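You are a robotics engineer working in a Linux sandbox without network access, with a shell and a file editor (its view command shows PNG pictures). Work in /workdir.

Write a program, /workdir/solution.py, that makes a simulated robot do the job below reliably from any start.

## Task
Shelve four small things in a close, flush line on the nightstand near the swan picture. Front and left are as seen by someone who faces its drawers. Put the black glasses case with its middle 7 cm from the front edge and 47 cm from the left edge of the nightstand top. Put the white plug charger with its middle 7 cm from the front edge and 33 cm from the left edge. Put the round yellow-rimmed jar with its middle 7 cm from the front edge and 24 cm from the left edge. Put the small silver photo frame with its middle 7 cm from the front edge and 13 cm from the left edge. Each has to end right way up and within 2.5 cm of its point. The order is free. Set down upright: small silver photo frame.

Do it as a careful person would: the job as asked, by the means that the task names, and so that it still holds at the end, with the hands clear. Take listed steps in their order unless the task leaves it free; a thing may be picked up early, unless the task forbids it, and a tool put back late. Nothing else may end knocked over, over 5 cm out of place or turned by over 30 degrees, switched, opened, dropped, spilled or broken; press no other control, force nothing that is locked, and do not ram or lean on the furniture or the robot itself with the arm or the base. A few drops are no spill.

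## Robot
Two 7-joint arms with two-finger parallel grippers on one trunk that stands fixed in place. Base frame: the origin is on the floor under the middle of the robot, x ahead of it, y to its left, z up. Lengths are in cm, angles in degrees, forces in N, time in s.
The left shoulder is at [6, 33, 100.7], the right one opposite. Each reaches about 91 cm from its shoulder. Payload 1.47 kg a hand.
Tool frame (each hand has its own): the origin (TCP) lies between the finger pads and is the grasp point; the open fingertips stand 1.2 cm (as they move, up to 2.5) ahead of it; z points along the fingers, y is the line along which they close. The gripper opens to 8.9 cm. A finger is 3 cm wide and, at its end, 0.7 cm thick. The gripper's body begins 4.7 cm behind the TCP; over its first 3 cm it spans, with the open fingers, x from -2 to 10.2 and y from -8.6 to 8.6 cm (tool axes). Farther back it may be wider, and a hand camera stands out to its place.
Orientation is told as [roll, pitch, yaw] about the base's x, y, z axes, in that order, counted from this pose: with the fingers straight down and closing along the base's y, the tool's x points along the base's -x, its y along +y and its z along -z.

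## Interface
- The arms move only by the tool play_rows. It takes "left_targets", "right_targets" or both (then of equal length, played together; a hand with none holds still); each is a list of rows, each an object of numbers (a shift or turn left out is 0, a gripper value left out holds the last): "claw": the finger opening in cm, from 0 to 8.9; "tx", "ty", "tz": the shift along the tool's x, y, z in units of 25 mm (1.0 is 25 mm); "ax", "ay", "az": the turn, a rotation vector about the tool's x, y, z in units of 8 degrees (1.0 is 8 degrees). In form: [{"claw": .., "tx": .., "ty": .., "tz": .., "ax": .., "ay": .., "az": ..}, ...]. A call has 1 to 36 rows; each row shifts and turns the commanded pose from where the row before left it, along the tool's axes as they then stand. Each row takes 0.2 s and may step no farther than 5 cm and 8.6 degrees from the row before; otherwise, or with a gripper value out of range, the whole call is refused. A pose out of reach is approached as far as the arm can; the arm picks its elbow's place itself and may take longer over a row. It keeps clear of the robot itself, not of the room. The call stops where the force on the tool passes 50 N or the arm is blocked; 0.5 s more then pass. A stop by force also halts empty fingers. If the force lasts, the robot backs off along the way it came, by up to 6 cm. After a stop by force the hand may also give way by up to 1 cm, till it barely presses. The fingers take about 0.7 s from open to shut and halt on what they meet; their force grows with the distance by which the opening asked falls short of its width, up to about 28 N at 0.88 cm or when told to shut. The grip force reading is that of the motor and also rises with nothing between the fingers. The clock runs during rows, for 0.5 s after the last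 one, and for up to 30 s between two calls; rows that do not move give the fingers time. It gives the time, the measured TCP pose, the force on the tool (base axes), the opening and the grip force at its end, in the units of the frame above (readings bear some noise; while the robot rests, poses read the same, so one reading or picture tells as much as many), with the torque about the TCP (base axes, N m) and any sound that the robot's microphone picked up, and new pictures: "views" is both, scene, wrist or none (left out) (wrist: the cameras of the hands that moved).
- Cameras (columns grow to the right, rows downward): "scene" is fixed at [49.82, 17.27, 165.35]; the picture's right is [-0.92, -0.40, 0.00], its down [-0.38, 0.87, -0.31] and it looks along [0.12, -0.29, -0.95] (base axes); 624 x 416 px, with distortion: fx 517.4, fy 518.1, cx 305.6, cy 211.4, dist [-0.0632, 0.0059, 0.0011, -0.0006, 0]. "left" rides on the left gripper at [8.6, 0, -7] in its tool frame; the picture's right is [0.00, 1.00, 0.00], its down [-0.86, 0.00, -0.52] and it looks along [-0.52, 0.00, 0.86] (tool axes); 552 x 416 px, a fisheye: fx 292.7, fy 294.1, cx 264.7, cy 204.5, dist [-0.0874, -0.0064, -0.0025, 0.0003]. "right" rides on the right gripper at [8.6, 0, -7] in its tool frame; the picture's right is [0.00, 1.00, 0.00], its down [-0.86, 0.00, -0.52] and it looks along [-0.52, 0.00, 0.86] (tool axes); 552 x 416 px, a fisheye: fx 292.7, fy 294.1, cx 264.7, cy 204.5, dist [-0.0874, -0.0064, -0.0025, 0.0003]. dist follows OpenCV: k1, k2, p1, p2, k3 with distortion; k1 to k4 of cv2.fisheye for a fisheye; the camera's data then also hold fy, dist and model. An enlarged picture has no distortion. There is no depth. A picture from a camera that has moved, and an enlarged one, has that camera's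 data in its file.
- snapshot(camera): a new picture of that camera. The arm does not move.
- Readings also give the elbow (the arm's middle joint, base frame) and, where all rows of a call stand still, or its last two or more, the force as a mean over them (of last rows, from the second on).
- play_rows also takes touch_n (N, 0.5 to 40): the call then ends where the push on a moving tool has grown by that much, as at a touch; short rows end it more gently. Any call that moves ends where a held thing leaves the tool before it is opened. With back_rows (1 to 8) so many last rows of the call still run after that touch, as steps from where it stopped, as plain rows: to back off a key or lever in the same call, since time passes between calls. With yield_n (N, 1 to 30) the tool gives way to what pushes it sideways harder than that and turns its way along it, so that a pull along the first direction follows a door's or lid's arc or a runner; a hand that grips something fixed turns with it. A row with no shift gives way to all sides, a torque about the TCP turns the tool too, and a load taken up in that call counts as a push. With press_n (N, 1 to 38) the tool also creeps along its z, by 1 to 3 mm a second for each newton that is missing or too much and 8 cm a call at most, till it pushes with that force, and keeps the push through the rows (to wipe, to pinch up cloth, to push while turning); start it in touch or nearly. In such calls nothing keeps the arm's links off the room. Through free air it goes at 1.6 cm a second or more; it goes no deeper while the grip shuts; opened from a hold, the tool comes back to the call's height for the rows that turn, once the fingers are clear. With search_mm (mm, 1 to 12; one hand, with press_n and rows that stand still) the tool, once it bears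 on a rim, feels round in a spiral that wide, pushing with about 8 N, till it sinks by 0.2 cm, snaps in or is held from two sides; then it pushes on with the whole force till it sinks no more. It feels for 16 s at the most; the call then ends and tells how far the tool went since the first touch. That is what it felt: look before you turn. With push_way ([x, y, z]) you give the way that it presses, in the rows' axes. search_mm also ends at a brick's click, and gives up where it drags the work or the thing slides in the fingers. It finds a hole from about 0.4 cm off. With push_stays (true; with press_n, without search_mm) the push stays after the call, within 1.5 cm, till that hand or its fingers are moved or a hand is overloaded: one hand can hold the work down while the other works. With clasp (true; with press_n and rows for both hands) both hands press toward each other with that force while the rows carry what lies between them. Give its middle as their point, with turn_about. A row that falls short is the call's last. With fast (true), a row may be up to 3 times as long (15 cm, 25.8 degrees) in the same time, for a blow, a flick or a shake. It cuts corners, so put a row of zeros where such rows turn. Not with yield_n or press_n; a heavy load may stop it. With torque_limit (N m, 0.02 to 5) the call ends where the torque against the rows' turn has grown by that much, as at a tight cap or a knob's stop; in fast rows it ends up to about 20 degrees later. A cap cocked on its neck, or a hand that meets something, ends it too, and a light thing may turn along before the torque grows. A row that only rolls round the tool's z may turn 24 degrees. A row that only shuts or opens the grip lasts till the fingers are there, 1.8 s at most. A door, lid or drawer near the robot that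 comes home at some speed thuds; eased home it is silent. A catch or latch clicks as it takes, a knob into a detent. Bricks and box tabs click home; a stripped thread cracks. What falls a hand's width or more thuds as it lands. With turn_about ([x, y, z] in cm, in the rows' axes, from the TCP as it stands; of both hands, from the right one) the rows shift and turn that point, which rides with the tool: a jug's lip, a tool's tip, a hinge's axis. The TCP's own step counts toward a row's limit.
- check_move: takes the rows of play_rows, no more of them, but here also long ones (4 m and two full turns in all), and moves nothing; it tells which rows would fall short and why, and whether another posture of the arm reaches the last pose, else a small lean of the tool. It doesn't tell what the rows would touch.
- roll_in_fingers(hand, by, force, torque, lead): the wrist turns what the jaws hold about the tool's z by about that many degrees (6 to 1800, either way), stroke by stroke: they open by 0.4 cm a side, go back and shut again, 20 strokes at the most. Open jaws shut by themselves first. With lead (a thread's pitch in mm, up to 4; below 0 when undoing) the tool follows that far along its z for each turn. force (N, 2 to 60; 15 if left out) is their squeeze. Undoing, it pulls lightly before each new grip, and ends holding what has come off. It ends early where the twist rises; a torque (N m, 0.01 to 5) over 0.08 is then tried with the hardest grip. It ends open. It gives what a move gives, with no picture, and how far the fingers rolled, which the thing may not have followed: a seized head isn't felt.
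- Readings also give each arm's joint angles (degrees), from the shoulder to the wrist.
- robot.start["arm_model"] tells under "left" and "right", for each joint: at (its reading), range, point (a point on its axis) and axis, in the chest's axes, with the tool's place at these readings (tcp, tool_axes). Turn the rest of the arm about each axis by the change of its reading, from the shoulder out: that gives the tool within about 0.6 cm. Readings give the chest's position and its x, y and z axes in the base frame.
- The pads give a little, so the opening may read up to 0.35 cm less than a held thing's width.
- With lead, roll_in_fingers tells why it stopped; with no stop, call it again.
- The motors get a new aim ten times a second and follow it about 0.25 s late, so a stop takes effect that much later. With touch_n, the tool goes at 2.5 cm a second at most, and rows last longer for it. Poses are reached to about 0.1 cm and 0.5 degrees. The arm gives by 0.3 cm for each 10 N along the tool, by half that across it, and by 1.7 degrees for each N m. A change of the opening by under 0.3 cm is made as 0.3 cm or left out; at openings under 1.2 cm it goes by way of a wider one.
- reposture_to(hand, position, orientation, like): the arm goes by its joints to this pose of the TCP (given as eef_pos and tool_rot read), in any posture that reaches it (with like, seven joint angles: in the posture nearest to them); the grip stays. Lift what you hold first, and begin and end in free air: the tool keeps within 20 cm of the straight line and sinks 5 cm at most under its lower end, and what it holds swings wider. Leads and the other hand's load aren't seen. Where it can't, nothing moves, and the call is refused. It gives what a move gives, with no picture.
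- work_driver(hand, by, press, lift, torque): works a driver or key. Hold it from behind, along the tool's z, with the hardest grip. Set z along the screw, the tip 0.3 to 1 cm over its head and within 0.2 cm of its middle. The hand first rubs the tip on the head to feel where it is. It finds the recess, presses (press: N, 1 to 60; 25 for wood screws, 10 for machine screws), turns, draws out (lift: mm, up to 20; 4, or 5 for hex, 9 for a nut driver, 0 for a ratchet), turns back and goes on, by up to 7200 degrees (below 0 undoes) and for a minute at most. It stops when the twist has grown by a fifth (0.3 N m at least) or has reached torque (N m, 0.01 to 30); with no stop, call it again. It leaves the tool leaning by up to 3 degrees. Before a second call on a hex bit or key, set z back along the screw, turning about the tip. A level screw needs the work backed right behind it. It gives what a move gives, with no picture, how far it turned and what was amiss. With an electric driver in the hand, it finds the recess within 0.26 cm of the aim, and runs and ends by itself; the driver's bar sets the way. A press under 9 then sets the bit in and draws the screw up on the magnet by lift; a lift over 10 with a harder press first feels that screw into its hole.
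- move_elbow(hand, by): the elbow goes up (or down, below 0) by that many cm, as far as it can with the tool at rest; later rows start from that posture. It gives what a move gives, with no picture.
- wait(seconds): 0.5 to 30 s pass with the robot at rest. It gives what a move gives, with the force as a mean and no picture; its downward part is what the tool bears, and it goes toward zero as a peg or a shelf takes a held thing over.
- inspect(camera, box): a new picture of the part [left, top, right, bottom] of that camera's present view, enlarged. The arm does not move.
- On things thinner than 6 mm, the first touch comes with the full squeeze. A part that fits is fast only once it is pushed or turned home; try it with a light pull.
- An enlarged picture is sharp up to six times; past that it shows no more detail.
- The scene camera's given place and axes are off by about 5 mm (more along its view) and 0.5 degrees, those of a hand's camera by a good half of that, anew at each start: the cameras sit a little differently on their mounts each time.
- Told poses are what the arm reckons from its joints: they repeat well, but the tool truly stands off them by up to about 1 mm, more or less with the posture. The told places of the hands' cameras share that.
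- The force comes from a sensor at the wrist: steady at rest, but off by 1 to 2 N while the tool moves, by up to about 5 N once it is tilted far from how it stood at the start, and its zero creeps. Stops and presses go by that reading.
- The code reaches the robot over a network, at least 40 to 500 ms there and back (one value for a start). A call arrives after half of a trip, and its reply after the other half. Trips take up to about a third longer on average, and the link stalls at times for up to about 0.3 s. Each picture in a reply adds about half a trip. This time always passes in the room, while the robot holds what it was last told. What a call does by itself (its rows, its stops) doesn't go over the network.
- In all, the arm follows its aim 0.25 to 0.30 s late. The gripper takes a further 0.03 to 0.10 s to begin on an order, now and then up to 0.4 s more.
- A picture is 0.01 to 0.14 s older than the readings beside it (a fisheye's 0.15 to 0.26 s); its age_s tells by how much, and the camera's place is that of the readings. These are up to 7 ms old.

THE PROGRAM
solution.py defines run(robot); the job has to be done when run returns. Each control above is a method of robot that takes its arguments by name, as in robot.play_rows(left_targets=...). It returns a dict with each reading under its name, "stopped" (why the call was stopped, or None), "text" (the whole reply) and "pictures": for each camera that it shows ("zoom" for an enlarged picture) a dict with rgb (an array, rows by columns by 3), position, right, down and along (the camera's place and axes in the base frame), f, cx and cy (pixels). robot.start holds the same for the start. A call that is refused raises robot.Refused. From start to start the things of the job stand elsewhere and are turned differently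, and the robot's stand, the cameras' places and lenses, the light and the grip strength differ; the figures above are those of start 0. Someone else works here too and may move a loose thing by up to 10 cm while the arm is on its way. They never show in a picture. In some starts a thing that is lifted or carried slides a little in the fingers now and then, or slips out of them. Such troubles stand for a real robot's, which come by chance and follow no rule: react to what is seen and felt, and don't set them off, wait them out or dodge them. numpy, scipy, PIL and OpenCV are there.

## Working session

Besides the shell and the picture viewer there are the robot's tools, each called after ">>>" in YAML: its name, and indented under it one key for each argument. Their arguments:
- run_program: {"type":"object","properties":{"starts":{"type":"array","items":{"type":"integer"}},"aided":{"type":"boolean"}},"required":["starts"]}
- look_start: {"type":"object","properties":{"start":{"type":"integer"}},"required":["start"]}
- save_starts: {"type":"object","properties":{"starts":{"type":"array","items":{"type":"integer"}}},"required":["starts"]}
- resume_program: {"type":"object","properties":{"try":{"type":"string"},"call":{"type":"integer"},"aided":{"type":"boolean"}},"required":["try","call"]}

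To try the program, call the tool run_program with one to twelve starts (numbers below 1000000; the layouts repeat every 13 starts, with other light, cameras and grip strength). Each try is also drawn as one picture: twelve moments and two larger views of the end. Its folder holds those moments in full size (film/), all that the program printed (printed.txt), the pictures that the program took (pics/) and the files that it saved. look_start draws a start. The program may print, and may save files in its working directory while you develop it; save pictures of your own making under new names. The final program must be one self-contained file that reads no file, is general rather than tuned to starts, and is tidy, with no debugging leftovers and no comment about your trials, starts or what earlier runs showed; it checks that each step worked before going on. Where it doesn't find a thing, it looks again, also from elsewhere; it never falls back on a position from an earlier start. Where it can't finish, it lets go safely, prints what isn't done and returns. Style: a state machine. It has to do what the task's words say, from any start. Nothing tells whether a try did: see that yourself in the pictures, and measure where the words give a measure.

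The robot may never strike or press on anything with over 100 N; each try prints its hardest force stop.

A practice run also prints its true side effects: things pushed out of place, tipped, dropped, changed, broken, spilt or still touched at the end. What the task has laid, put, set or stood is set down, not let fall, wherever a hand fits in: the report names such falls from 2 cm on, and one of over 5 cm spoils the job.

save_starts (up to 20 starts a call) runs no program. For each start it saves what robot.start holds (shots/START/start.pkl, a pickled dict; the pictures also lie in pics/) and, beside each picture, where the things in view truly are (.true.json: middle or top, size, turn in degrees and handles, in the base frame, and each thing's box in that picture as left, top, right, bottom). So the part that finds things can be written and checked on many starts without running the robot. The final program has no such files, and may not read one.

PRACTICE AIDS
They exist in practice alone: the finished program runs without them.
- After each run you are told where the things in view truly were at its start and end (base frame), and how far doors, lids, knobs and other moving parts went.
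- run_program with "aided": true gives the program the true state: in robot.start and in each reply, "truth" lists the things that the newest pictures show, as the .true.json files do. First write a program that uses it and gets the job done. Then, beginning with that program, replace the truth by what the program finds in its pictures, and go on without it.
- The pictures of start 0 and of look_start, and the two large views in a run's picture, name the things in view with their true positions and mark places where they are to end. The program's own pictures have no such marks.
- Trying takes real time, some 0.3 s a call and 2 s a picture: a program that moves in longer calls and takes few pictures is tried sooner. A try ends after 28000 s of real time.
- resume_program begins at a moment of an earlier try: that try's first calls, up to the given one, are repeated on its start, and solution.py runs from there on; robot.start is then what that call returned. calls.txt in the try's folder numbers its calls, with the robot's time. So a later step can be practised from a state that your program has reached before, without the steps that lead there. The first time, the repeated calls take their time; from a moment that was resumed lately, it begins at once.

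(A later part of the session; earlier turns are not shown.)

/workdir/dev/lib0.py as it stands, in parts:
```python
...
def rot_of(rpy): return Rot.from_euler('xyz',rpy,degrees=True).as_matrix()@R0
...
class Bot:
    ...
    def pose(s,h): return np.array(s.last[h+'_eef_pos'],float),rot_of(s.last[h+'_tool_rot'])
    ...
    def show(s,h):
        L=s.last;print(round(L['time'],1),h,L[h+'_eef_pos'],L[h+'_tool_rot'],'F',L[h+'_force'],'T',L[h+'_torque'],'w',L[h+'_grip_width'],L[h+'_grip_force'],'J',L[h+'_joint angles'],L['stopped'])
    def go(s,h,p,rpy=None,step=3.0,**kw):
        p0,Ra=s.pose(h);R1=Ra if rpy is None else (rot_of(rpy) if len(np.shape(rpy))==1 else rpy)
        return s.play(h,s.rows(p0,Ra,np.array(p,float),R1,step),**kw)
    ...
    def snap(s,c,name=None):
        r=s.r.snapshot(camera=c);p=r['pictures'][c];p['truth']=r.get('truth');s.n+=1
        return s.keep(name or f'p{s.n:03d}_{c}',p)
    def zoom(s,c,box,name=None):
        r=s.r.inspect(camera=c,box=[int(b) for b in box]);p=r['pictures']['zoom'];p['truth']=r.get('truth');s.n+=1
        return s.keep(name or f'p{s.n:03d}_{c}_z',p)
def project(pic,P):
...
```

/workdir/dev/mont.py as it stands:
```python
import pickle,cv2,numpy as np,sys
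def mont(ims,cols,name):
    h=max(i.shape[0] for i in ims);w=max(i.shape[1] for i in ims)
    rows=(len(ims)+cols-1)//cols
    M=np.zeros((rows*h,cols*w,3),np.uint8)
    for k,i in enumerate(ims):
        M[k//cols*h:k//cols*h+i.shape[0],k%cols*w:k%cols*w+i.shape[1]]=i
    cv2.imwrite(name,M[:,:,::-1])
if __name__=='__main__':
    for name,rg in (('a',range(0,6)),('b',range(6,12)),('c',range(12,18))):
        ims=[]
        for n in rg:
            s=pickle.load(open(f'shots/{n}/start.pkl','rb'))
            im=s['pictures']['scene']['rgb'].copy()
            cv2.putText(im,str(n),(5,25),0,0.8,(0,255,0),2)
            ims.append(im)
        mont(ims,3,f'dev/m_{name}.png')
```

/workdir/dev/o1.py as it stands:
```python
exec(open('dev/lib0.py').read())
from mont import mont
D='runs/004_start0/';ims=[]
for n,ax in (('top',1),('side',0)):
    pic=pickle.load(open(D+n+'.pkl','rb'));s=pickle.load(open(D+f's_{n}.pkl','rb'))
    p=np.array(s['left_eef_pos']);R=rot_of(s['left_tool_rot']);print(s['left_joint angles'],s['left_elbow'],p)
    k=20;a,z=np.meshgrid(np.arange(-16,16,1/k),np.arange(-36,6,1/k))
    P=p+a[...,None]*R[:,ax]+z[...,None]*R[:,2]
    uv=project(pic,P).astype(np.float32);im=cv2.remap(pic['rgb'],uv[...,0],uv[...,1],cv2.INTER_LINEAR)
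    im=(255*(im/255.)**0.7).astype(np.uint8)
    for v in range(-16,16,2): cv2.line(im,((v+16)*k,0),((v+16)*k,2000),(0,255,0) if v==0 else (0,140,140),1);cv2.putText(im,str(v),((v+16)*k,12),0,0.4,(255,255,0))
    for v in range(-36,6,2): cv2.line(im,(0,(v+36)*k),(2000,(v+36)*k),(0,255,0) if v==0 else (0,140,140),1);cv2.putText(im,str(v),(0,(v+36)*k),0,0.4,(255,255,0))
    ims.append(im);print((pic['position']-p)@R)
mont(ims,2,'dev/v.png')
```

View /workdir/dev/v.png

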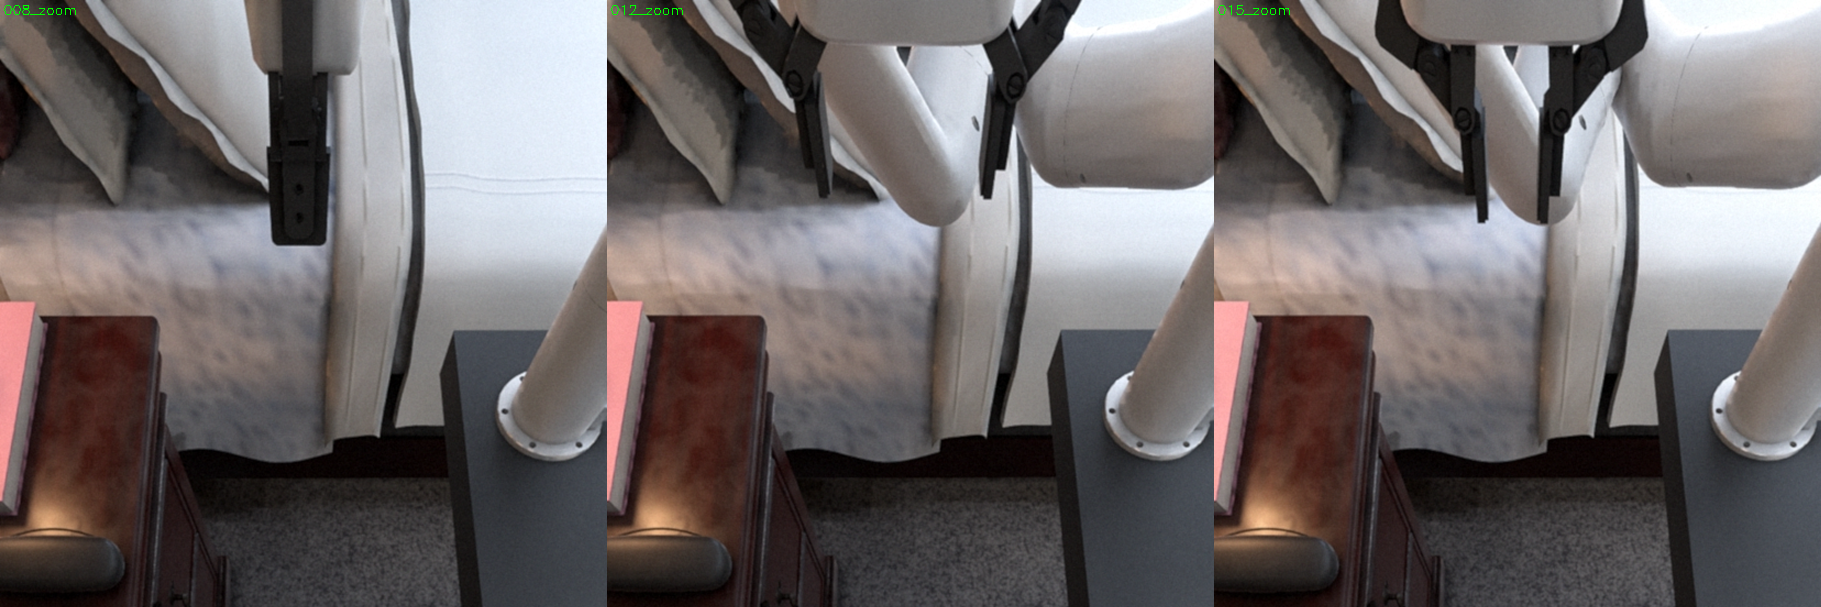

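```bash
cd /workdir; python3 dev/o1.py
```

```text
[21.0, 0.7, 1.7, 116.4, -124.9, 27.3, 132.2] [11.19, 30.82, 129.91] [ 65.98  11.94 111.97]
[ 49.80200151  -5.24531376 -25.12421599]
[20.7, 0.7, 1.9, 116.2, -124.1, 26.9, 41.1] [11.2, 30.92, 129.9] [ 65.93  11.86 112.01]
[ -5.57661375 -49.56523192 -25.41938166]
```

View /workdir/dev/v.png

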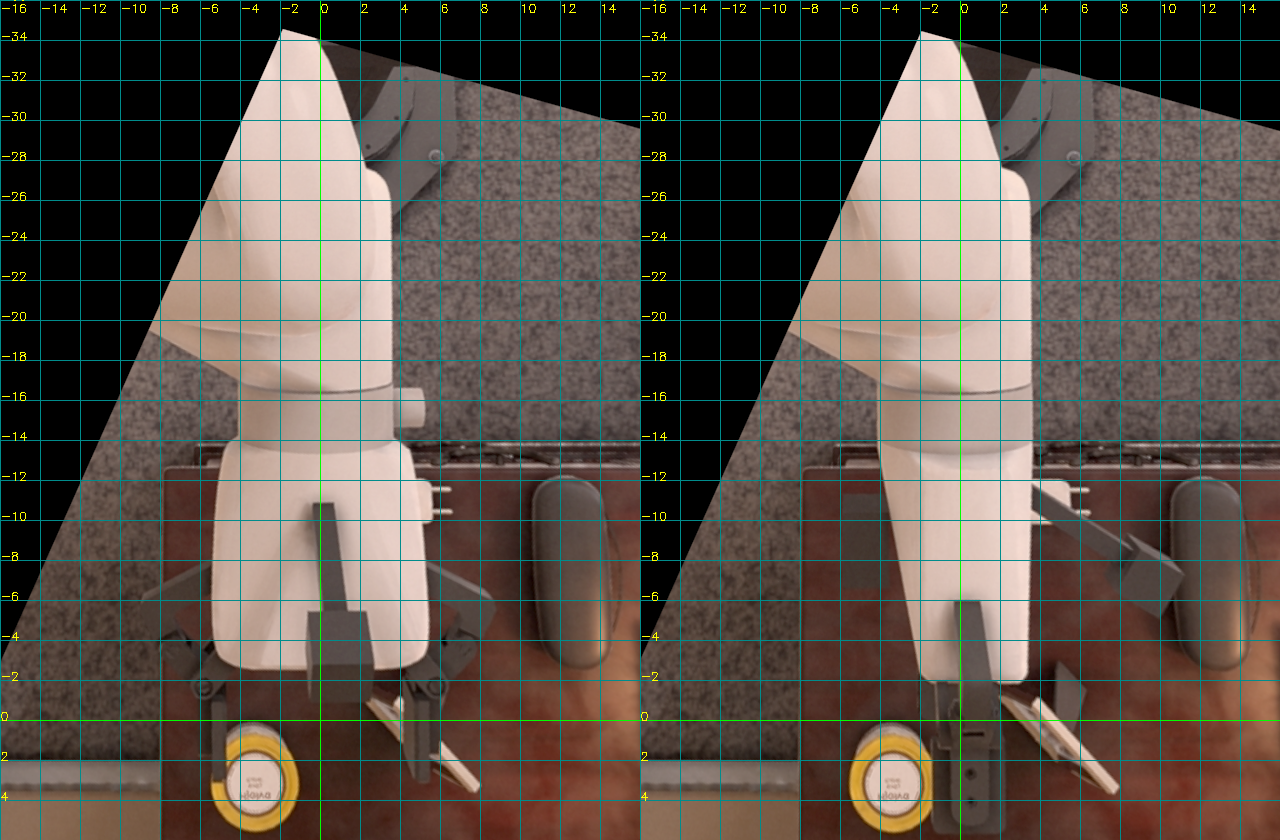

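```bash
cd /workdir; cat > dev/o2.py <<'E'
exec(open('dev/lib0.py').read())
from mont import mont
import sys
def L(f): return pickle.load(open('runs/'+f+'.pkl','rb'))
def place(P,c,yaw): return np.asarray(P,float)@Rot.from_euler('z',yaw,degrees=True).as_matrix().T+[c[0],c[1],72]
def frame(a=14,H=11.55,t=0.9,W=8.5,b=0.9):
    a=np.radians(a);up=np.array([0,np.sin(a),np.cos(a)]);bk=np.array([0,np.cos(a),-np.sin(a)])
    o=np.array([0,-3.0,t*np.sin(a)]);X=np.array([1.,0,0]);E=[]
    def q(x,h,d): return o+x*X+h*up+d*bk
    for d in (0,t): E.append([q(-W/2,0,d),q(W/2,0,d),q(W/2,H,d),q(-W/2,H,d),q(-W/2,0,d)])
    w=W/2-b;E.append([q(-w,b,0),q(w,b,0),q(w,H-b,0),q(-w,H-b,0),q(-w,b,0)])
    E.append([q(-0.6,7.3,t+.2),q(.6,7.3,t+.2),[1.5,3,0],[-1.5,3,0],q(-.6,7.3,t+.2)])
    return E
def rr(l,w,r,z,x0=0,y0=0):
    P=[]
    for k,(sx,sy) in enumerate(((1,1),(-1,1),(-1,-1),(1,-1))):
        for a in np.radians(np.linspace(90*k,90*k+90,6)): P.append([x0+sx*(l/2-r)+r*np.cos(a),y0+sy*(w/2-r)+r*np.sin(a),z])
    return P+P[:1]
def draw(pic,E,c,yaw):
    im=(255*(pic['rgb']/255.)**0.7).astype(np.uint8).copy()
    for e in E: cv2.polylines(im,[np.int32(project(pic,place(e,c,yaw))*16)],False,(0,255,0),1,cv2.LINE_AA,4)
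    return im
ims=[draw(L(f),frame(),(75,0.3),137) for f in ('002_start0/p010_left_z','004_start0/fr0z','004_start0/fr1z','004_start0/frrz')]
ims+=[draw(L(f),[rr(15.9,6.0,2.6,2,0,0.2)],(64.1,-13.7),0) for f in ('004_start0/ca0z','004_start0/carz')]
ims+=[draw(L(f),[rr(4.3,3.6,.5,z,-0.95) for z in (0,2.4)]+[[[1.2,y,1.2],[3.1,y,1.2]] for y in (-.93,.93)],(58.3,-0.6),-90) for f in ('004_start0/ch0z','002_start0/p008_left_z')]
mont([cv2.resize(i,None,fx=.85,fy=.85,interpolation=cv2.INTER_AREA) for i in ims],4,'dev/v.png')
E
python3 dev/o2.py
```

```text
(no output)
```

View /workdir/dev/v.png

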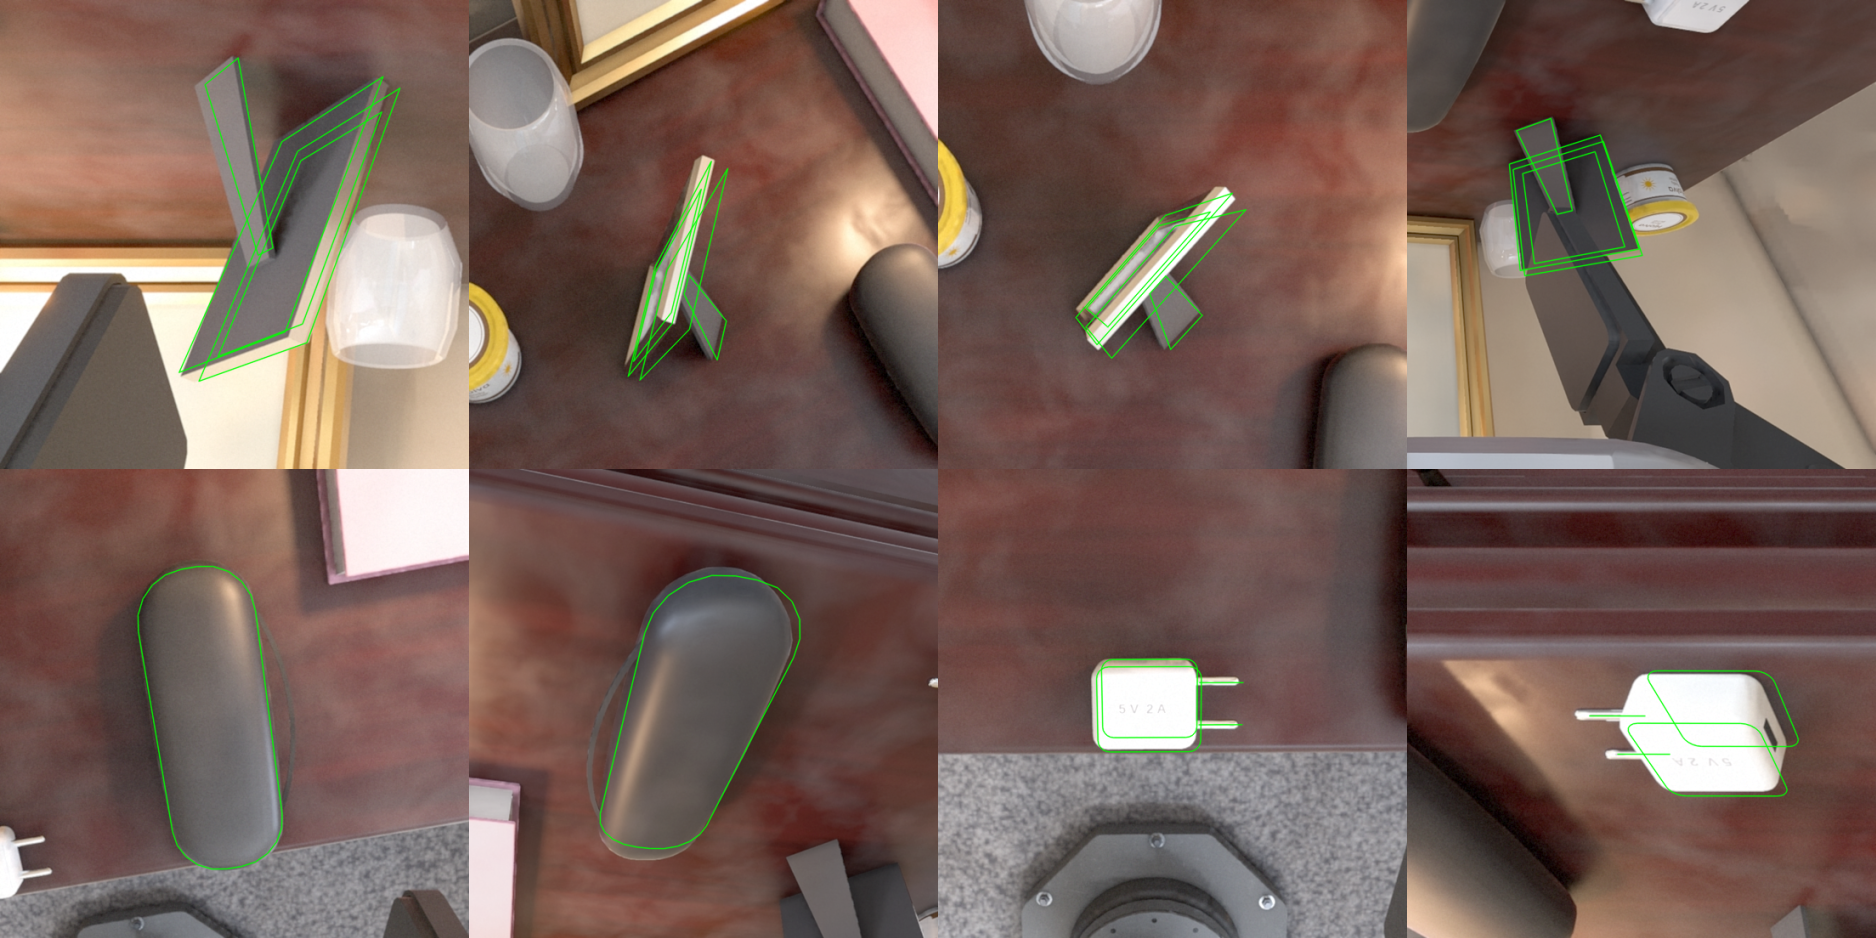

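```bash
cd /workdir; cat > dev/ik1.py <<'E'
exec(open('dev/lib0.py').read())
import re,ast
np.set_printoptions(precision=1,suppress=True,linewidth=150)
s=pickle.load(open('shots/0/start.pkl','rb'))
def fk(h,q):
    m=s['arm_model'][h];P=np.array(m['point']);A=np.array(m['axis']);A/=np.linalg.norm(A,axis=1)[:,None];t=np.array(m['tcp']);T=np.array(m['tool_axes'])
    for j in range(7):
        R=Rot.from_rotvec((q[j]-np.radians(m['at'][j]))*A[j]).as_matrix()
        P[j+1:]=(P[j+1:]-P[j])@R.T+P[j];A[j+1:]=A[j+1:]@R.T;t=R@(t-P[j])+P[j];T=T@R.T
    J=np.r_[np.cross(A,t-P).T/100,A.T]
    return t+[0,0,100.7],T.T,J
def track(h,q,p1,R1,n=60):
    p0,Ra,_=fk(h,q);rv=Rot.from_matrix(Ra.T@R1).as_rotvec()
    for i in range(1,n+1):
        p=p0+(p1-p0)*i/n;R=Ra@Rot.from_rotvec(rv*i/n).as_matrix()
        for _ in range(2):
            t,T,J=fk(h,q);e=np.r_[(p-t)/100,Rot.from_matrix(R@T.T).as_rotvec()]
            q=q+J.T@np.linalg.solve(J@J.T+1e-5*np.eye(6),e)
    return q
for f in ('runs/003_start0/printed.txt','runs/004_start0/log.txt'):
  Q={h:np.radians(s[h+'_joint angles']) for h in ('left','right')}
  for l in open(f):
    m=re.match(r'[\d.]+ (left|right) (\[.*?\]) (\[.*?\]).* J (\[.*?\])',l)
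    if not m: continue
    h=m[1];p,r,j=[np.array(ast.literal_eval(m[i])) for i in (2,3,4)]
    if abs(np.radians(j)-Q[h]).max()<0.2: Q[h]=np.radians(j);continue
    q=track(h,Q[h],p,rot_of(r));print(h,j,np.degrees(q)-j);Q[h]=np.radians(j)
E
python3 dev/ik1.py
```

```text
right [  68.8  -46.2  -39.2  136.6  -27.3   83.  -137.1] [ 0.5 -0.3 -0.3  0.  -0.3  0.2  0.3]
left [ 33.7 -19.1  -5.9 117.6  -1.9  81.5 -61.3] [ 1.  -0.  -0.8 -0.1 -0.2  0.1  0.3]
left [ 40.4 -38.6 -22.2 139.3  31.6  63.3 -80.5] [-0.9  0.2  0.7 -0.   0.5  0.3 -0.5]
right [ 143.2 -108.6  -29.9  127.2  -63.2  147.6 -175.3] [-53.3  46.4 -17.8   7.5  22.1 -52.5 -36.5]
right [125.5 -96.2 -41.1 129.2 -59.  130.8 -96.6] [ 0.3 -0.3  0.2 -0.  -0.1  0.3  0.2]
left [ 34.2 -19.3  -6.6 117.6  -1.8  81.3 -62. ] [ 0.5 -0.1 -0.4  0.1 -0.1 -0.   0.1]
left [ 23.9  -0.6  -2.7 112.1  -0.2  68.8  21.2] [ 1.2 -0.  -1.2  0.1 -0.1 -0.1  0.1]
left [ 23.4  36.1  -8.2  95.7 -12.1  20.1  28.6] [ 0.6  0.1 -0.6  0.1  0.7 -0.1 -0.4]
left [ 19.5  58.1  -6.2  75.3 -10.3  18.2  26.4] [-0.1 -0.   0.1  0.2 -0.2 -0.1  0.1]
left [ 27.   41.6 -12.  101.  -13.   10.   32.3] [ 0.  -0.  -0.  -0.  -0.1  0.   0.1]
left [ 32.8  24.3 -15.5 115.5 -15.1  13.3  33.6] [-0.2 -0.1  0.2 -0.  -0.3  0.1  0.3]
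left [ 39.7  -9.2 -12.6 111.3  -2.   77.5 -62.1] [ 1.7 -0.1 -1.5  0.1 -0.4  0.1  0.2]
left [ 33.4   0.1 -10.2 101.4   0.3  78.6  23.3] [ 1.7 -0.  -1.7  0.1 -0.  -0.  -0. ]
left [  21.     0.7    1.7  116.4 -124.9   27.3  132.2] [ 1.6  0.  -1.6 -0.   0.  -0.1 -0.1]
left [  20.7    0.7    1.9  116.2 -124.1   26.9   41.1] [ 0.7 -0.  -0.6  0.   0.1 -0.1 -0.1]
left [  19.7    0.6    3.1  116.6 -125.6   27.6  132.9] [ 0.6  0.1 -0.7 -0.   0.  -0.  -0.1]
left [-17.4  12.1  39.4 124.   -6.4  11.9  -4.7] [-2.1  0.4  2.  -0.  -1.8  0.1  1.2]
left [ 14.1  29.9  21.1  83.2 -25.8  53.8  43.6] [-0.6  0.1  0.7 -0.  -0.5  0.3  0.2]
left [ 17.   22.4  20.2 106.  -30.3  39.6  55.9] [-0.4  0.   0.5  0.  -0.3 -0.   0.2]
left [ 24.9  38.1  22.5  74.2 -29.1  55.6  44.8] [-0.3  0.1  0.5  0.  -0.4  0.1  0.2]
left [  3.5  -9.9  20.4 111.6   3.4  77.5  22.4] [-0.6 -0.1  0.6  0.1  0.2 -0.  -0.1]
right [  54.6    7.3  -37.9  131.9    3.7   17.5 -175.5] [ 24.2   5.2 -23.6  -0.6  17.    1.4 -12.6]
```

```bash
cd /workdir; cat > dev/e4.py <<'E'
import sys
def run(robot):
    sys.stdout=open('log.txt','w')
    b=Bot(robot)
    T={t['name']:t for t in robot.start['truth']}
    x0,y0=T['left nightstand top']['top'][0]-9,T['left nightstand top']['top'][1]+37
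    pickle.dump(robot.start,open('start.pkl','wb'))
    for h,p,like in (('right',[36,-36,104],[0,-20,0,120,0,80,0]),('left',[36,20,104],[25,-20,0,120,0,80,20])):
        b.last=robot.reposture_to(hand=h,position=p,orientation=[0,0,180],like=like);b.show(h)
    sc=robot.start['pictures']['scene'];uv=project(sc,[[x0+u,y0-v,72] for u in (-3,40) for v in (-4,60)])
    lo=np.maximum(uv.min(0),0);hi=np.minimum(uv.max(0),[623,415])
    b.zoom('scene',[*lo,*hi],name='S')
    R=rot_of([0,12,180])
    for h,n,u,v in (('left','A',17,14),('right','B',15,36)):
        home=b.pose(h)
        cam=np.array([x0+u,y0-v,116.]);p=cam-R@[8.6,0,-7]
        b.go(h,[44,p[1],p[2]],R)
        b.go(h,p,R);pic=b.snap(h,n);c=project(pic,[x0+17,y0-v,72])
        b.zoom(h,[c[0]-150,max(0,c[1]-150),c[0]+150,min(415,c[1]+150)],name=n+'z')
        if h=='left':
            b.go(h,[44,p[1],p[2]],R);b.go(h,*home)
    sys.stdout.close();sys.stdout=sys.__stdout__
E
cat dev/lib0.py dev/e4.py > solution.py
```

```text
(no output)
```

>>> run_program:
  starts: [1,4,7,10,15,19]
  aided: true

```text
start 1: the program ran to its end; ended at 25 s after 13 calls; force stops 0; side effects: none; picture: runs/005_start1/film.png
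truly, at the start (base frame, cm): glasses case middle [74.2, -21.3, 74.0], turned 0.0 degrees; left nightstand top top [65.0, -20.0, 72.0], turned -90.0 degrees; plug charger middle [78.9, -0.7, 73.2], turned -90.0 degrees; body butter jar middle [80.0, 9.0, 74.5], turned -90.0 degrees; small silver photo frame middle [75.9, -13.1, 77.7], turned -6.0 degrees; lid middle [80.0, 9.0, 76.8], turned -90.0 degrees
truly, at the end (base frame, cm): glasses case middle [74.2, -21.3, 74.0], turned 0.0 degrees; left nightstand top top [65.0, -20.0, 72.0], turned -90.0 degrees; plug charger middle [78.9, -0.7, 73.2], turned -90.0 degrees; body butter jar middle [80.0, 9.0, 74.5], turned -90.0 degrees; small silver photo frame middle [75.9, -13.1, 77.7], turned -6.0 degrees; left bedside lamp middle [82.5, -40.5, 92.4], turned -90.0 degrees; left tall rose print middle [98.8, -28.5, 120.6], turned -90.0 degrees; pink album middle [80.5, -40.5, 73.5], turned -90.0 degrees; lid middle [80.0, 9.0, 76.8], turned -90.0 degrees; small glass pot middle [90.0, -1.5, 75.7], turned -90.0 degrees; left lamp switch middle [89.2, -44.4, 80.1], turned to 12.0 degrees (shut -12.0, open 12.0)
truly, parts that move: left felt-lined drawer slides from 0 (shut) to 270 (open) mm: 0 at the start, 0 to 0 on the way, 0 at the end; left lamp switch turns from -12 (shut) to 12 (open) degrees: 12 at the start, 12 to 12 on the way, 12 at the end

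start 4: the program ran to its end; ended at 22 s after 13 calls; force stops 0; side effects: none; picture: runs/005_start4/film.png
truly, at the start (base frame, cm): glasses case middle [56.9, -7.8, 74.0], turned 0.0 degrees; left nightstand top top [60.0, -20.0, 72.0], turned -90.0 degrees; plug charger middle [63.0, 14.6, 73.2], turned -90.0 degrees; body butter jar middle [75.0, 9.0, 74.5], turned -90.0 degrees; small silver photo frame middle [72.1, -10.5, 77.7], turned -166.0 degrees; lid middle [75.0, 9.0, 76.8], turned -90.0 degrees; left bedside lamp middle [77.5, -40.5, 92.4], turned -90.0 degrees; pink album middle [75.5, -40.5, 73.5], turned -90.0 degrees; left felt-lined drawer middle [68.3, -20.0, 64.1], slid to 0.0 (shut 0.0, open 27.0); small glass pot middle [85.0, -1.5, 75.7], turned -90.0 degrees; left tall rose print middle [93.8, -28.5, 120.6], turned -90.0 degrees; left pull-out tray middle [72.8, -20.0, 58.3], slid to 0.0 (shut 0.0, open 26.0)
truly, at the end (base frame, cm): glasses case middle [56.9, -7.8, 74.0], turned 0.0 degrees; left nightstand top top [60.0, -20.0, 72.0], turned -90.0 degrees; plug charger middle [63.0, 14.6, 73.2], turned -90.0 degrees; body butter jar middle [75.0, 9.0, 74.5], turned -90.0 degrees; small silver photo frame middle [72.1, -10.5, 77.7], turned -166.0 degrees; left bedside lamp middle [77.5, -40.5, 92.4], turned -90.0 degrees; left tall rose print middle [93.8, -28.5, 120.6], turned -90.0 degrees; pink album middle [75.5, -40.5, 73.5], turned -90.0 degrees; lid middle [75.0, 9.0, 76.8], turned -90.0 degrees; left felt-lined drawer middle [68.3, -20.0, 64.1], slid to 0.0 (shut 0.0, open 27.0); small glass pot middle [85.0, -1.5, 75.7], turned -90.0 degrees
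truly, parts that move: left felt-lined drawer slides from 0 (shut) to 270 (open) mm: 0 at the start, 0 to 0 on the way, 0 at the end; left pull-out tray slides from 0 (shut) to 260 (open) mm: 0 at the start, 0 to 0 on the way, 0 at the end

start 7: the program ran to its end; ended at 22 s after 13 calls; force stops 0; side effects: none; picture: runs/005_start7/film.png
truly, at the start (base frame, cm): glasses case middle [76.2, -20.1, 74.0], turned 0.0 degrees; left nightstand top top [60.0, -20.0, 72.0], turned -90.0 degrees; plug charger middle [58.0, 11.0, 73.2], turned -90.0 degrees; body butter jar middle [75.0, 9.0, 74.5], turned -90.0 degrees; small silver photo frame middle [71.6, -5.4, 77.7], turned -178.0 degrees; left bedside lamp middle [77.5, -40.5, 92.4], turned -90.0 degrees; pink album middle [75.5, -40.5, 73.5], turned -90.0 degrees; left felt-lined drawer middle [68.3, -20.0, 64.1], slid to 0.0 (shut 0.0, open 27.0); lid middle [75.0, 9.0, 76.8], turned -90.0 degrees
truly, at the end (base frame, cm): glasses case middle [76.2, -20.1, 74.0], turned 0.0 degrees; left nightstand top top [60.0, -20.0, 72.0], turned -90.0 degrees; plug charger middle [58.0, 11.0, 73.2], turned -90.0 degrees; body butter jar middle [75.0, 9.0, 74.5], turned -90.0 degrees; small silver photo frame middle [71.6, -5.4, 77.7], turned -178.0 degrees; left bedside lamp middle [77.5, -40.5, 92.4], turned -90.0 degrees; left tall rose print middle [93.8, -28.5, 120.6], turned -90.0 degrees; pink album middle [75.5, -40.5, 73.5], turned -90.0 degrees; lid middle [75.0, 9.0, 76.8], turned -90.0 degrees; small glass pot middle [85.0, -1.5, 75.7], turned -90.0 degrees
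truly, parts that move: left felt-lined drawer slides from 0 (shut) to 270 (open) mm: 0 at the start, 0 to 0 on the way, 0 at the end

start 10: the program ran to its end; ended at 22 s after 13 calls; force stops 0; side effects: none; picture: runs/005_start10/film.png
truly, at the start (base frame, cm): glasses case middle [59.9, -8.2, 74.0], turned 0.0 degrees; left nightstand top top [60.0, -20.0, 72.0], turned -90.0 degrees; plug charger middle [52.1, 5.5, 73.2], turned -90.0 degrees; body butter jar middle [75.0, 9.0, 74.5], turned -90.0 degrees; small silver photo frame middle [79.3, -19.0, 77.7], turned -27.0 degrees; lid middle [75.0, 9.0, 76.8], turned -90.0 degrees; left bedside lamp middle [77.5, -40.5, 92.4], turned -90.0 degrees
truly, at the end (base frame, cm): glasses case middle [59.9, -8.2, 74.0], turned 0.0 degrees; left nightstand top top [60.0, -20.0, 72.0], turned -90.0 degrees; plug charger middle [52.1, 5.5, 73.2], turned -90.0 degrees; body butter jar middle [75.0, 9.0, 74.5], turned -90.0 degrees; small silver photo frame middle [79.3, -19.0, 77.7], turned -27.0 degrees; left bedside lamp middle [77.5, -40.5, 92.4], turned -90.0 degrees; left tall rose print middle [93.8, -28.5, 120.6], turned -90.0 degrees; pink album middle [75.5, -40.5, 73.5], turned -90.0 degrees; lid middle [75.0, 9.0, 76.8], turned -90.0 degrees; small glass pot middle [85.0, -1.5, 75.7], turned -90.0 degrees
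truly, parts that move: left felt-lined drawer slides from 0 (shut) to 270 (open) mm: 0 at the start, 0 to 0 on the way, 0 at the end

start 15: the program ran to its end; ended at 22 s after 13 calls; force stops 0; side effects: none; picture: runs/005_start15/film.png
truly, at the start (base frame, cm): glasses case middle [65.1, -7.9, 74.0], turned 0.0 degrees; left nightstand top top [65.0, -15.0, 72.0], turned -90.0 degrees; plug charger middle [58.0, 18.4, 73.2], turned -90.0 degrees; body butter jar middle [80.0, 14.0, 74.5], turned -90.0 degrees; small silver photo frame middle [85.4, -11.8, 77.7], turned -27.0 degrees; lid middle [80.0, 14.0, 76.8], turned -90.0 degrees; left bedside lamp middle [82.5, -35.5, 92.4], turned -90.0 degrees; left felt-lined drawer middle [73.3, -15.0, 64.1], slid to 0.0 (shut 0.0, open 27.0); pink album middle [80.5, -35.5, 73.5], turned -90.0 degrees
truly, at the end (base frame, cm): glasses case middle [65.1, -7.9, 74.0], turned 0.0 degrees; left nightstand top top [65.0, -15.0, 72.0], turned -90.0 degrees; plug charger middle [58.0, 18.4, 73.2], turned -90.0 degrees; body butter jar middle [80.0, 14.0, 74.5], turned -90.0 degrees; small silver photo frame middle [85.4, -11.8, 77.7], turned -27.0 degrees; left bedside lamp middle [82.5, -35.5, 92.4], turned -90.0 degrees; left tall rose print middle [98.8, -23.5, 120.6], turned -90.0 degrees; pink album middle [80.5, -35.5, 73.5], turned -90.0 degrees; lid middle [80.0, 14.0, 76.8], turned -90.0 degrees; small glass pot middle [90.0, 3.5, 75.7], turned -90.0 degrees
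truly, parts that move: left felt-lined drawer slides from 0 (shut) to 270 (open) mm: 0 at the start, 0 to 0 on the way, 0 at the end

start 19: the program ran to its end; ended at 25 s after 13 calls; force stops 0; side effects: none; picture: runs/005_start19/film.png
truly, at the start (base frame, cm): glasses case middle [69.3, -16.4, 74.0], turned 0.0 degrees; left nightstand top top [60.0, -15.0, 72.0], turned -90.0 degrees; plug charger middle [58.8, -0.2, 73.2], turned -90.0 degrees; body butter jar middle [75.0, 14.0, 74.5], turned -90.0 degrees; small silver photo frame middle [69.4, -5.8, 77.7], turned -77.0 degrees; left bedside lamp middle [77.5, -35.5, 92.4], turned -90.0 degrees; lid middle [75.0, 14.0, 76.8], turned -90.0 degrees; pink album middle [75.5, -35.5, 73.5], turned -90.0 degrees; left felt-lined drawer middle [68.3, -15.0, 64.1], slid to 0.0 (shut 0.0, open 27.0)
truly, at the end (base frame, cm): glasses case middle [69.3, -16.4, 74.0], turned 0.0 degrees; left nightstand top top [60.0, -15.0, 72.0], turned -90.0 degrees; plug charger middle [58.8, -0.2, 73.2], turned -90.0 degrees; body butter jar middle [75.0, 14.0, 74.5], turned -90.0 degrees; small silver photo frame middle [69.4, -5.8, 77.7], turned -77.0 degrees; left bedside lamp middle [77.5, -35.5, 92.4], turned -90.0 degrees; left tall rose print middle [93.8, -23.5, 120.6], turned -90.0 degrees; pink album middle [75.5, -35.5, 73.5], turned -90.0 degrees; lid middle [75.0, 14.0, 76.8], turned -90.0 degrees; small glass pot middle [85.0, 3.5, 75.7], turned -90.0 degrees
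truly, parts that move: left felt-lined drawer slides from 0 (shut) to 270 (open) mm: 0 at the start, 0 to 0 on the way, 0 at the end
```

```bash
cd /workdir; cat runs/005_start1/log.txt | cut -c1-170 | head -4; cat > dev/o3.py <<'E'
exec(open('dev/lib0.py').read())
from mont import mont
ims=[]
for s in (1,7,15):
    for n in ('A','Az','Bz','S'):
        im=pickle.load(open(f'runs/005_start{s}/{n}.pkl','rb'))['rgb'];k=460/max(im.shape[:2]);ims.append(cv2.resize(im,None,fx=k,fy=k,interpolation=cv2.INTER_AREA))
mont(ims,4,'dev/v.png')
E
python3 dev/o3.py
```

```text
3.5 right [36.02, -36.04, 103.99] [0.1, 0.2, 180.0] F [0.0, 0.1, -0.2] T [-0.01, 0.0, 0.0] w 8.89 0.1 J [2.8, -35.5, -6.5, 136.3, -3.9, 78.9, -1.7] None
7.9 left [36.0, 20.0, 103.98] [0.2, 0.1, -179.8] F [0.0, -0.1, 0.4] T [0.02, 0.0, -0.01] w 8.89 0.0 J [17.2, -30.2, 4.8, 132.8, 2.6, 77.0, 21.0] None
10.7 left [43.99, 2.91, 107.36] [0.0, 11.7, 179.7] F [0.1, -0.3, 0.6] T [0.03, 0.03, 0.0] w 8.89 0.0 J [20.1, -6.8, 20.4, 109.1, -5.6, 68.4, 41.9] None
13.4 left [66.06, 3.11, 107.33] [-0.5, 12.1, 180.0] F [0.1, -0.6, 0.7] T [0.07, 0.03, 0.02] w 8.89 0.0 J [20.3, 35.4, 15.2, 54.2, -15.7, 81.5, 33.0] None
```

View /workdir/dev/v.png

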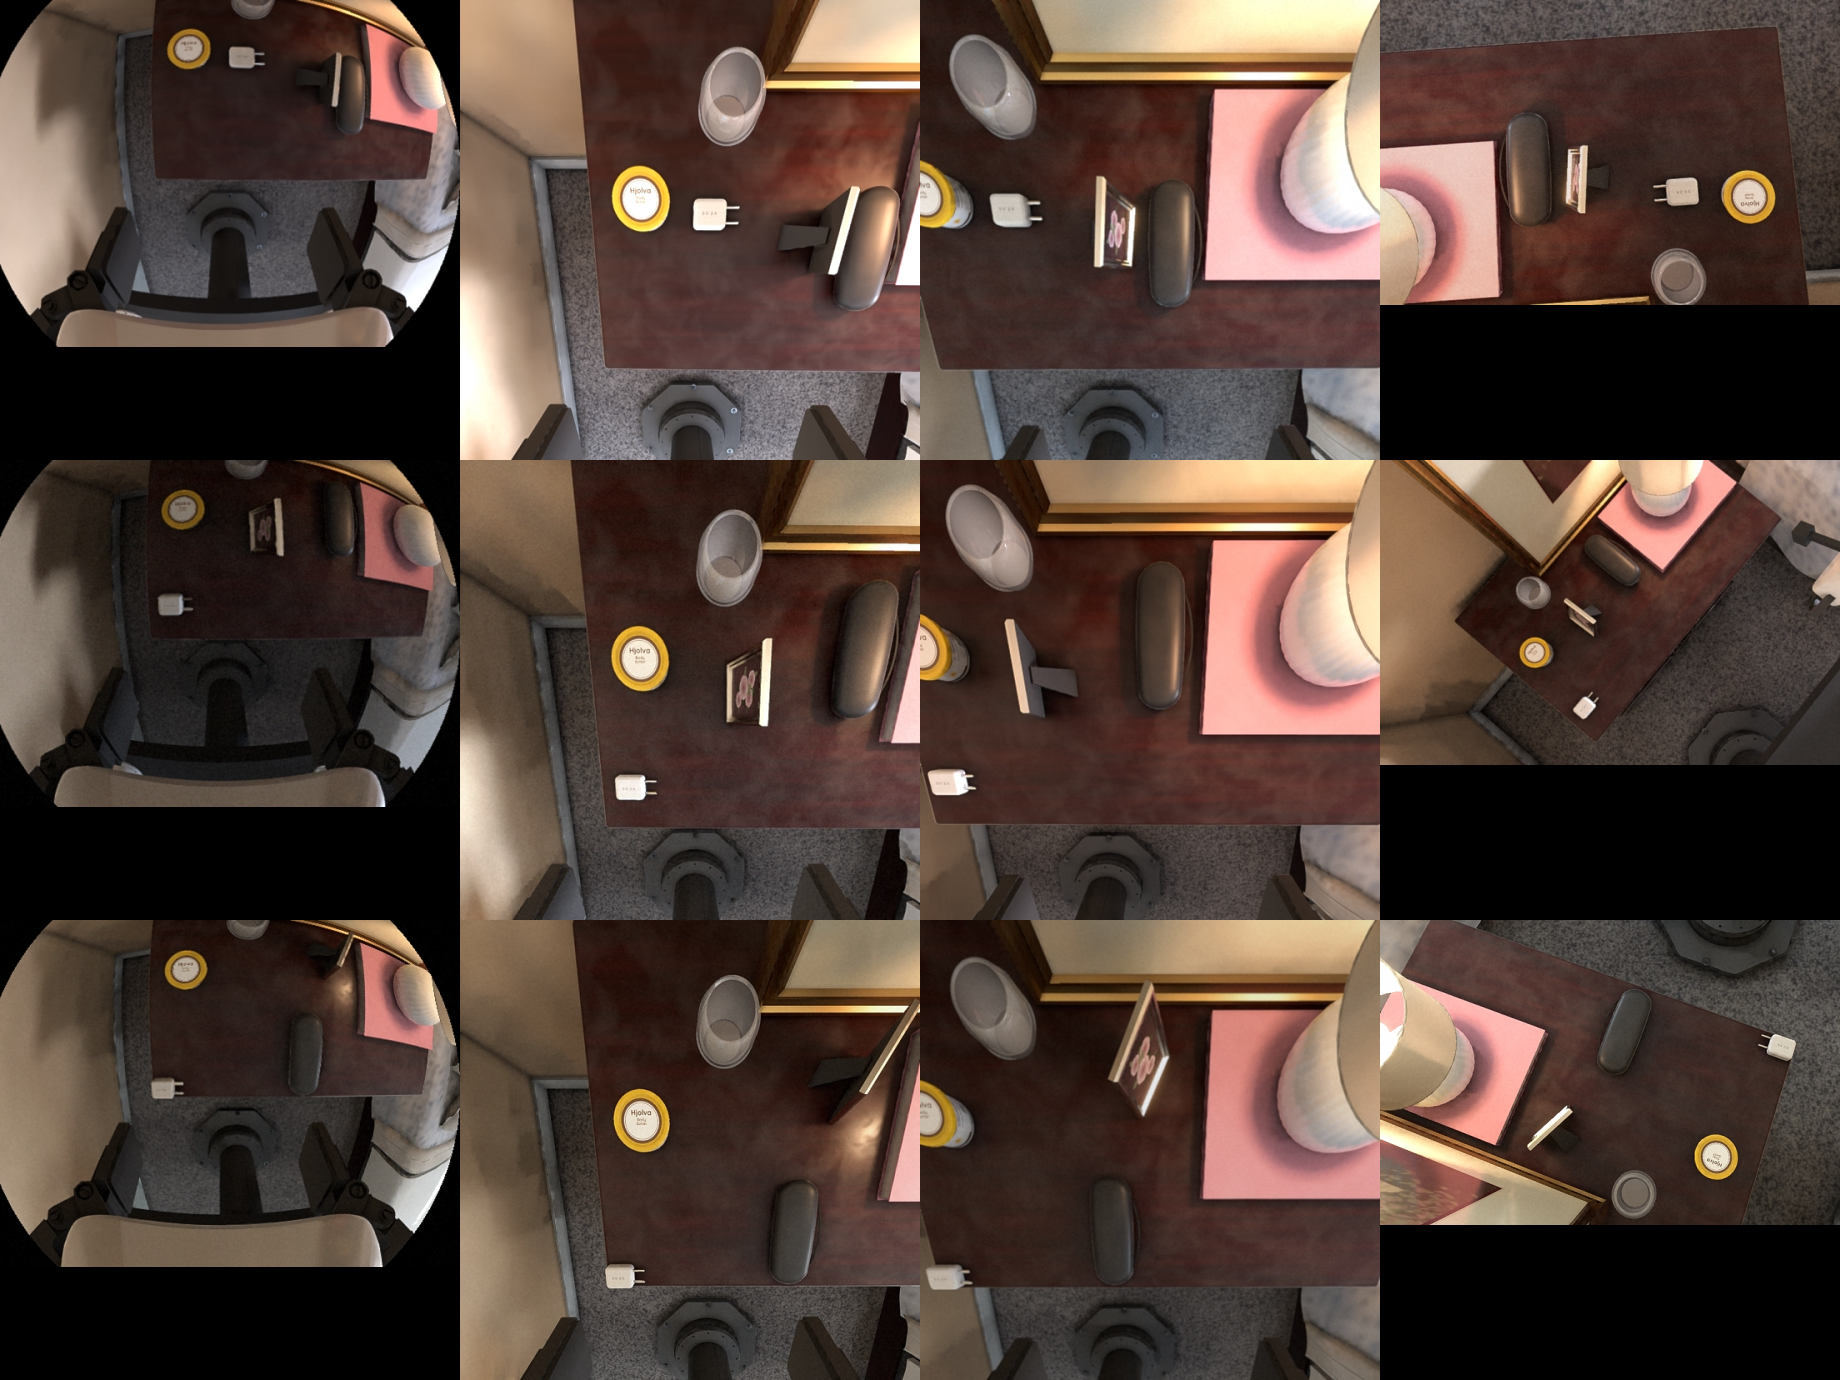

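```bash
cd /workdir; cat > dev/o4.py <<'E'
exec(open('dev/lib0.py').read())
from mont import mont
ims=[]
def ortho(pic,x0,y0,z,ur,vr,k,step):
    u,v=np.meshgrid(np.arange(ur[1],ur[0],-1/k),np.arange(*vr,1/k),indexing='ij')
    uv=project(pic,np.stack([x0+u,y0-v,0*u+z],-1)).astype(np.float32);im=cv2.remap(pic['rgb'],uv[...,0],uv[...,1],cv2.INTER_LINEAR)
    im=(255*(im/255.)**0.6).astype(np.uint8)
    for a in range(-100,100,step):
        c=(0,255,0) if a==0 else (0,140,140)
        X=int((a-vr[0])*k);Y=int((ur[1]-a)*k)
        cv2.line(im,(X,0),(X,2000),c,1);cv2.putText(im,str(a),(X,12),0,0.4,(255,255,0))
        cv2.line(im,(0,Y),(2000,Y),c,1);cv2.putText(im,str(a),(0,Y),0,0.4,(255,255,0))
    return im
L=lambda s,n:pickle.load(open(f'runs/005_start{s}/{n}.pkl','rb'))
ims=[ortho(L(7,'Az'),51,17,72,(-5,47),(-5,50),8,5),ortho(L(7,'Az'),51,17,0,(-30,74),(-50,60),4,10),ortho(L(15,'S'),56,22,109.8,(0,52),(30,85),8,5),ortho(L(15,'S'),56,22,72,(-5,47),(30,85),8,5)]
mont(ims,4,'dev/v.png')
E
python3 dev/o4.py
```

```text
(no output)
```

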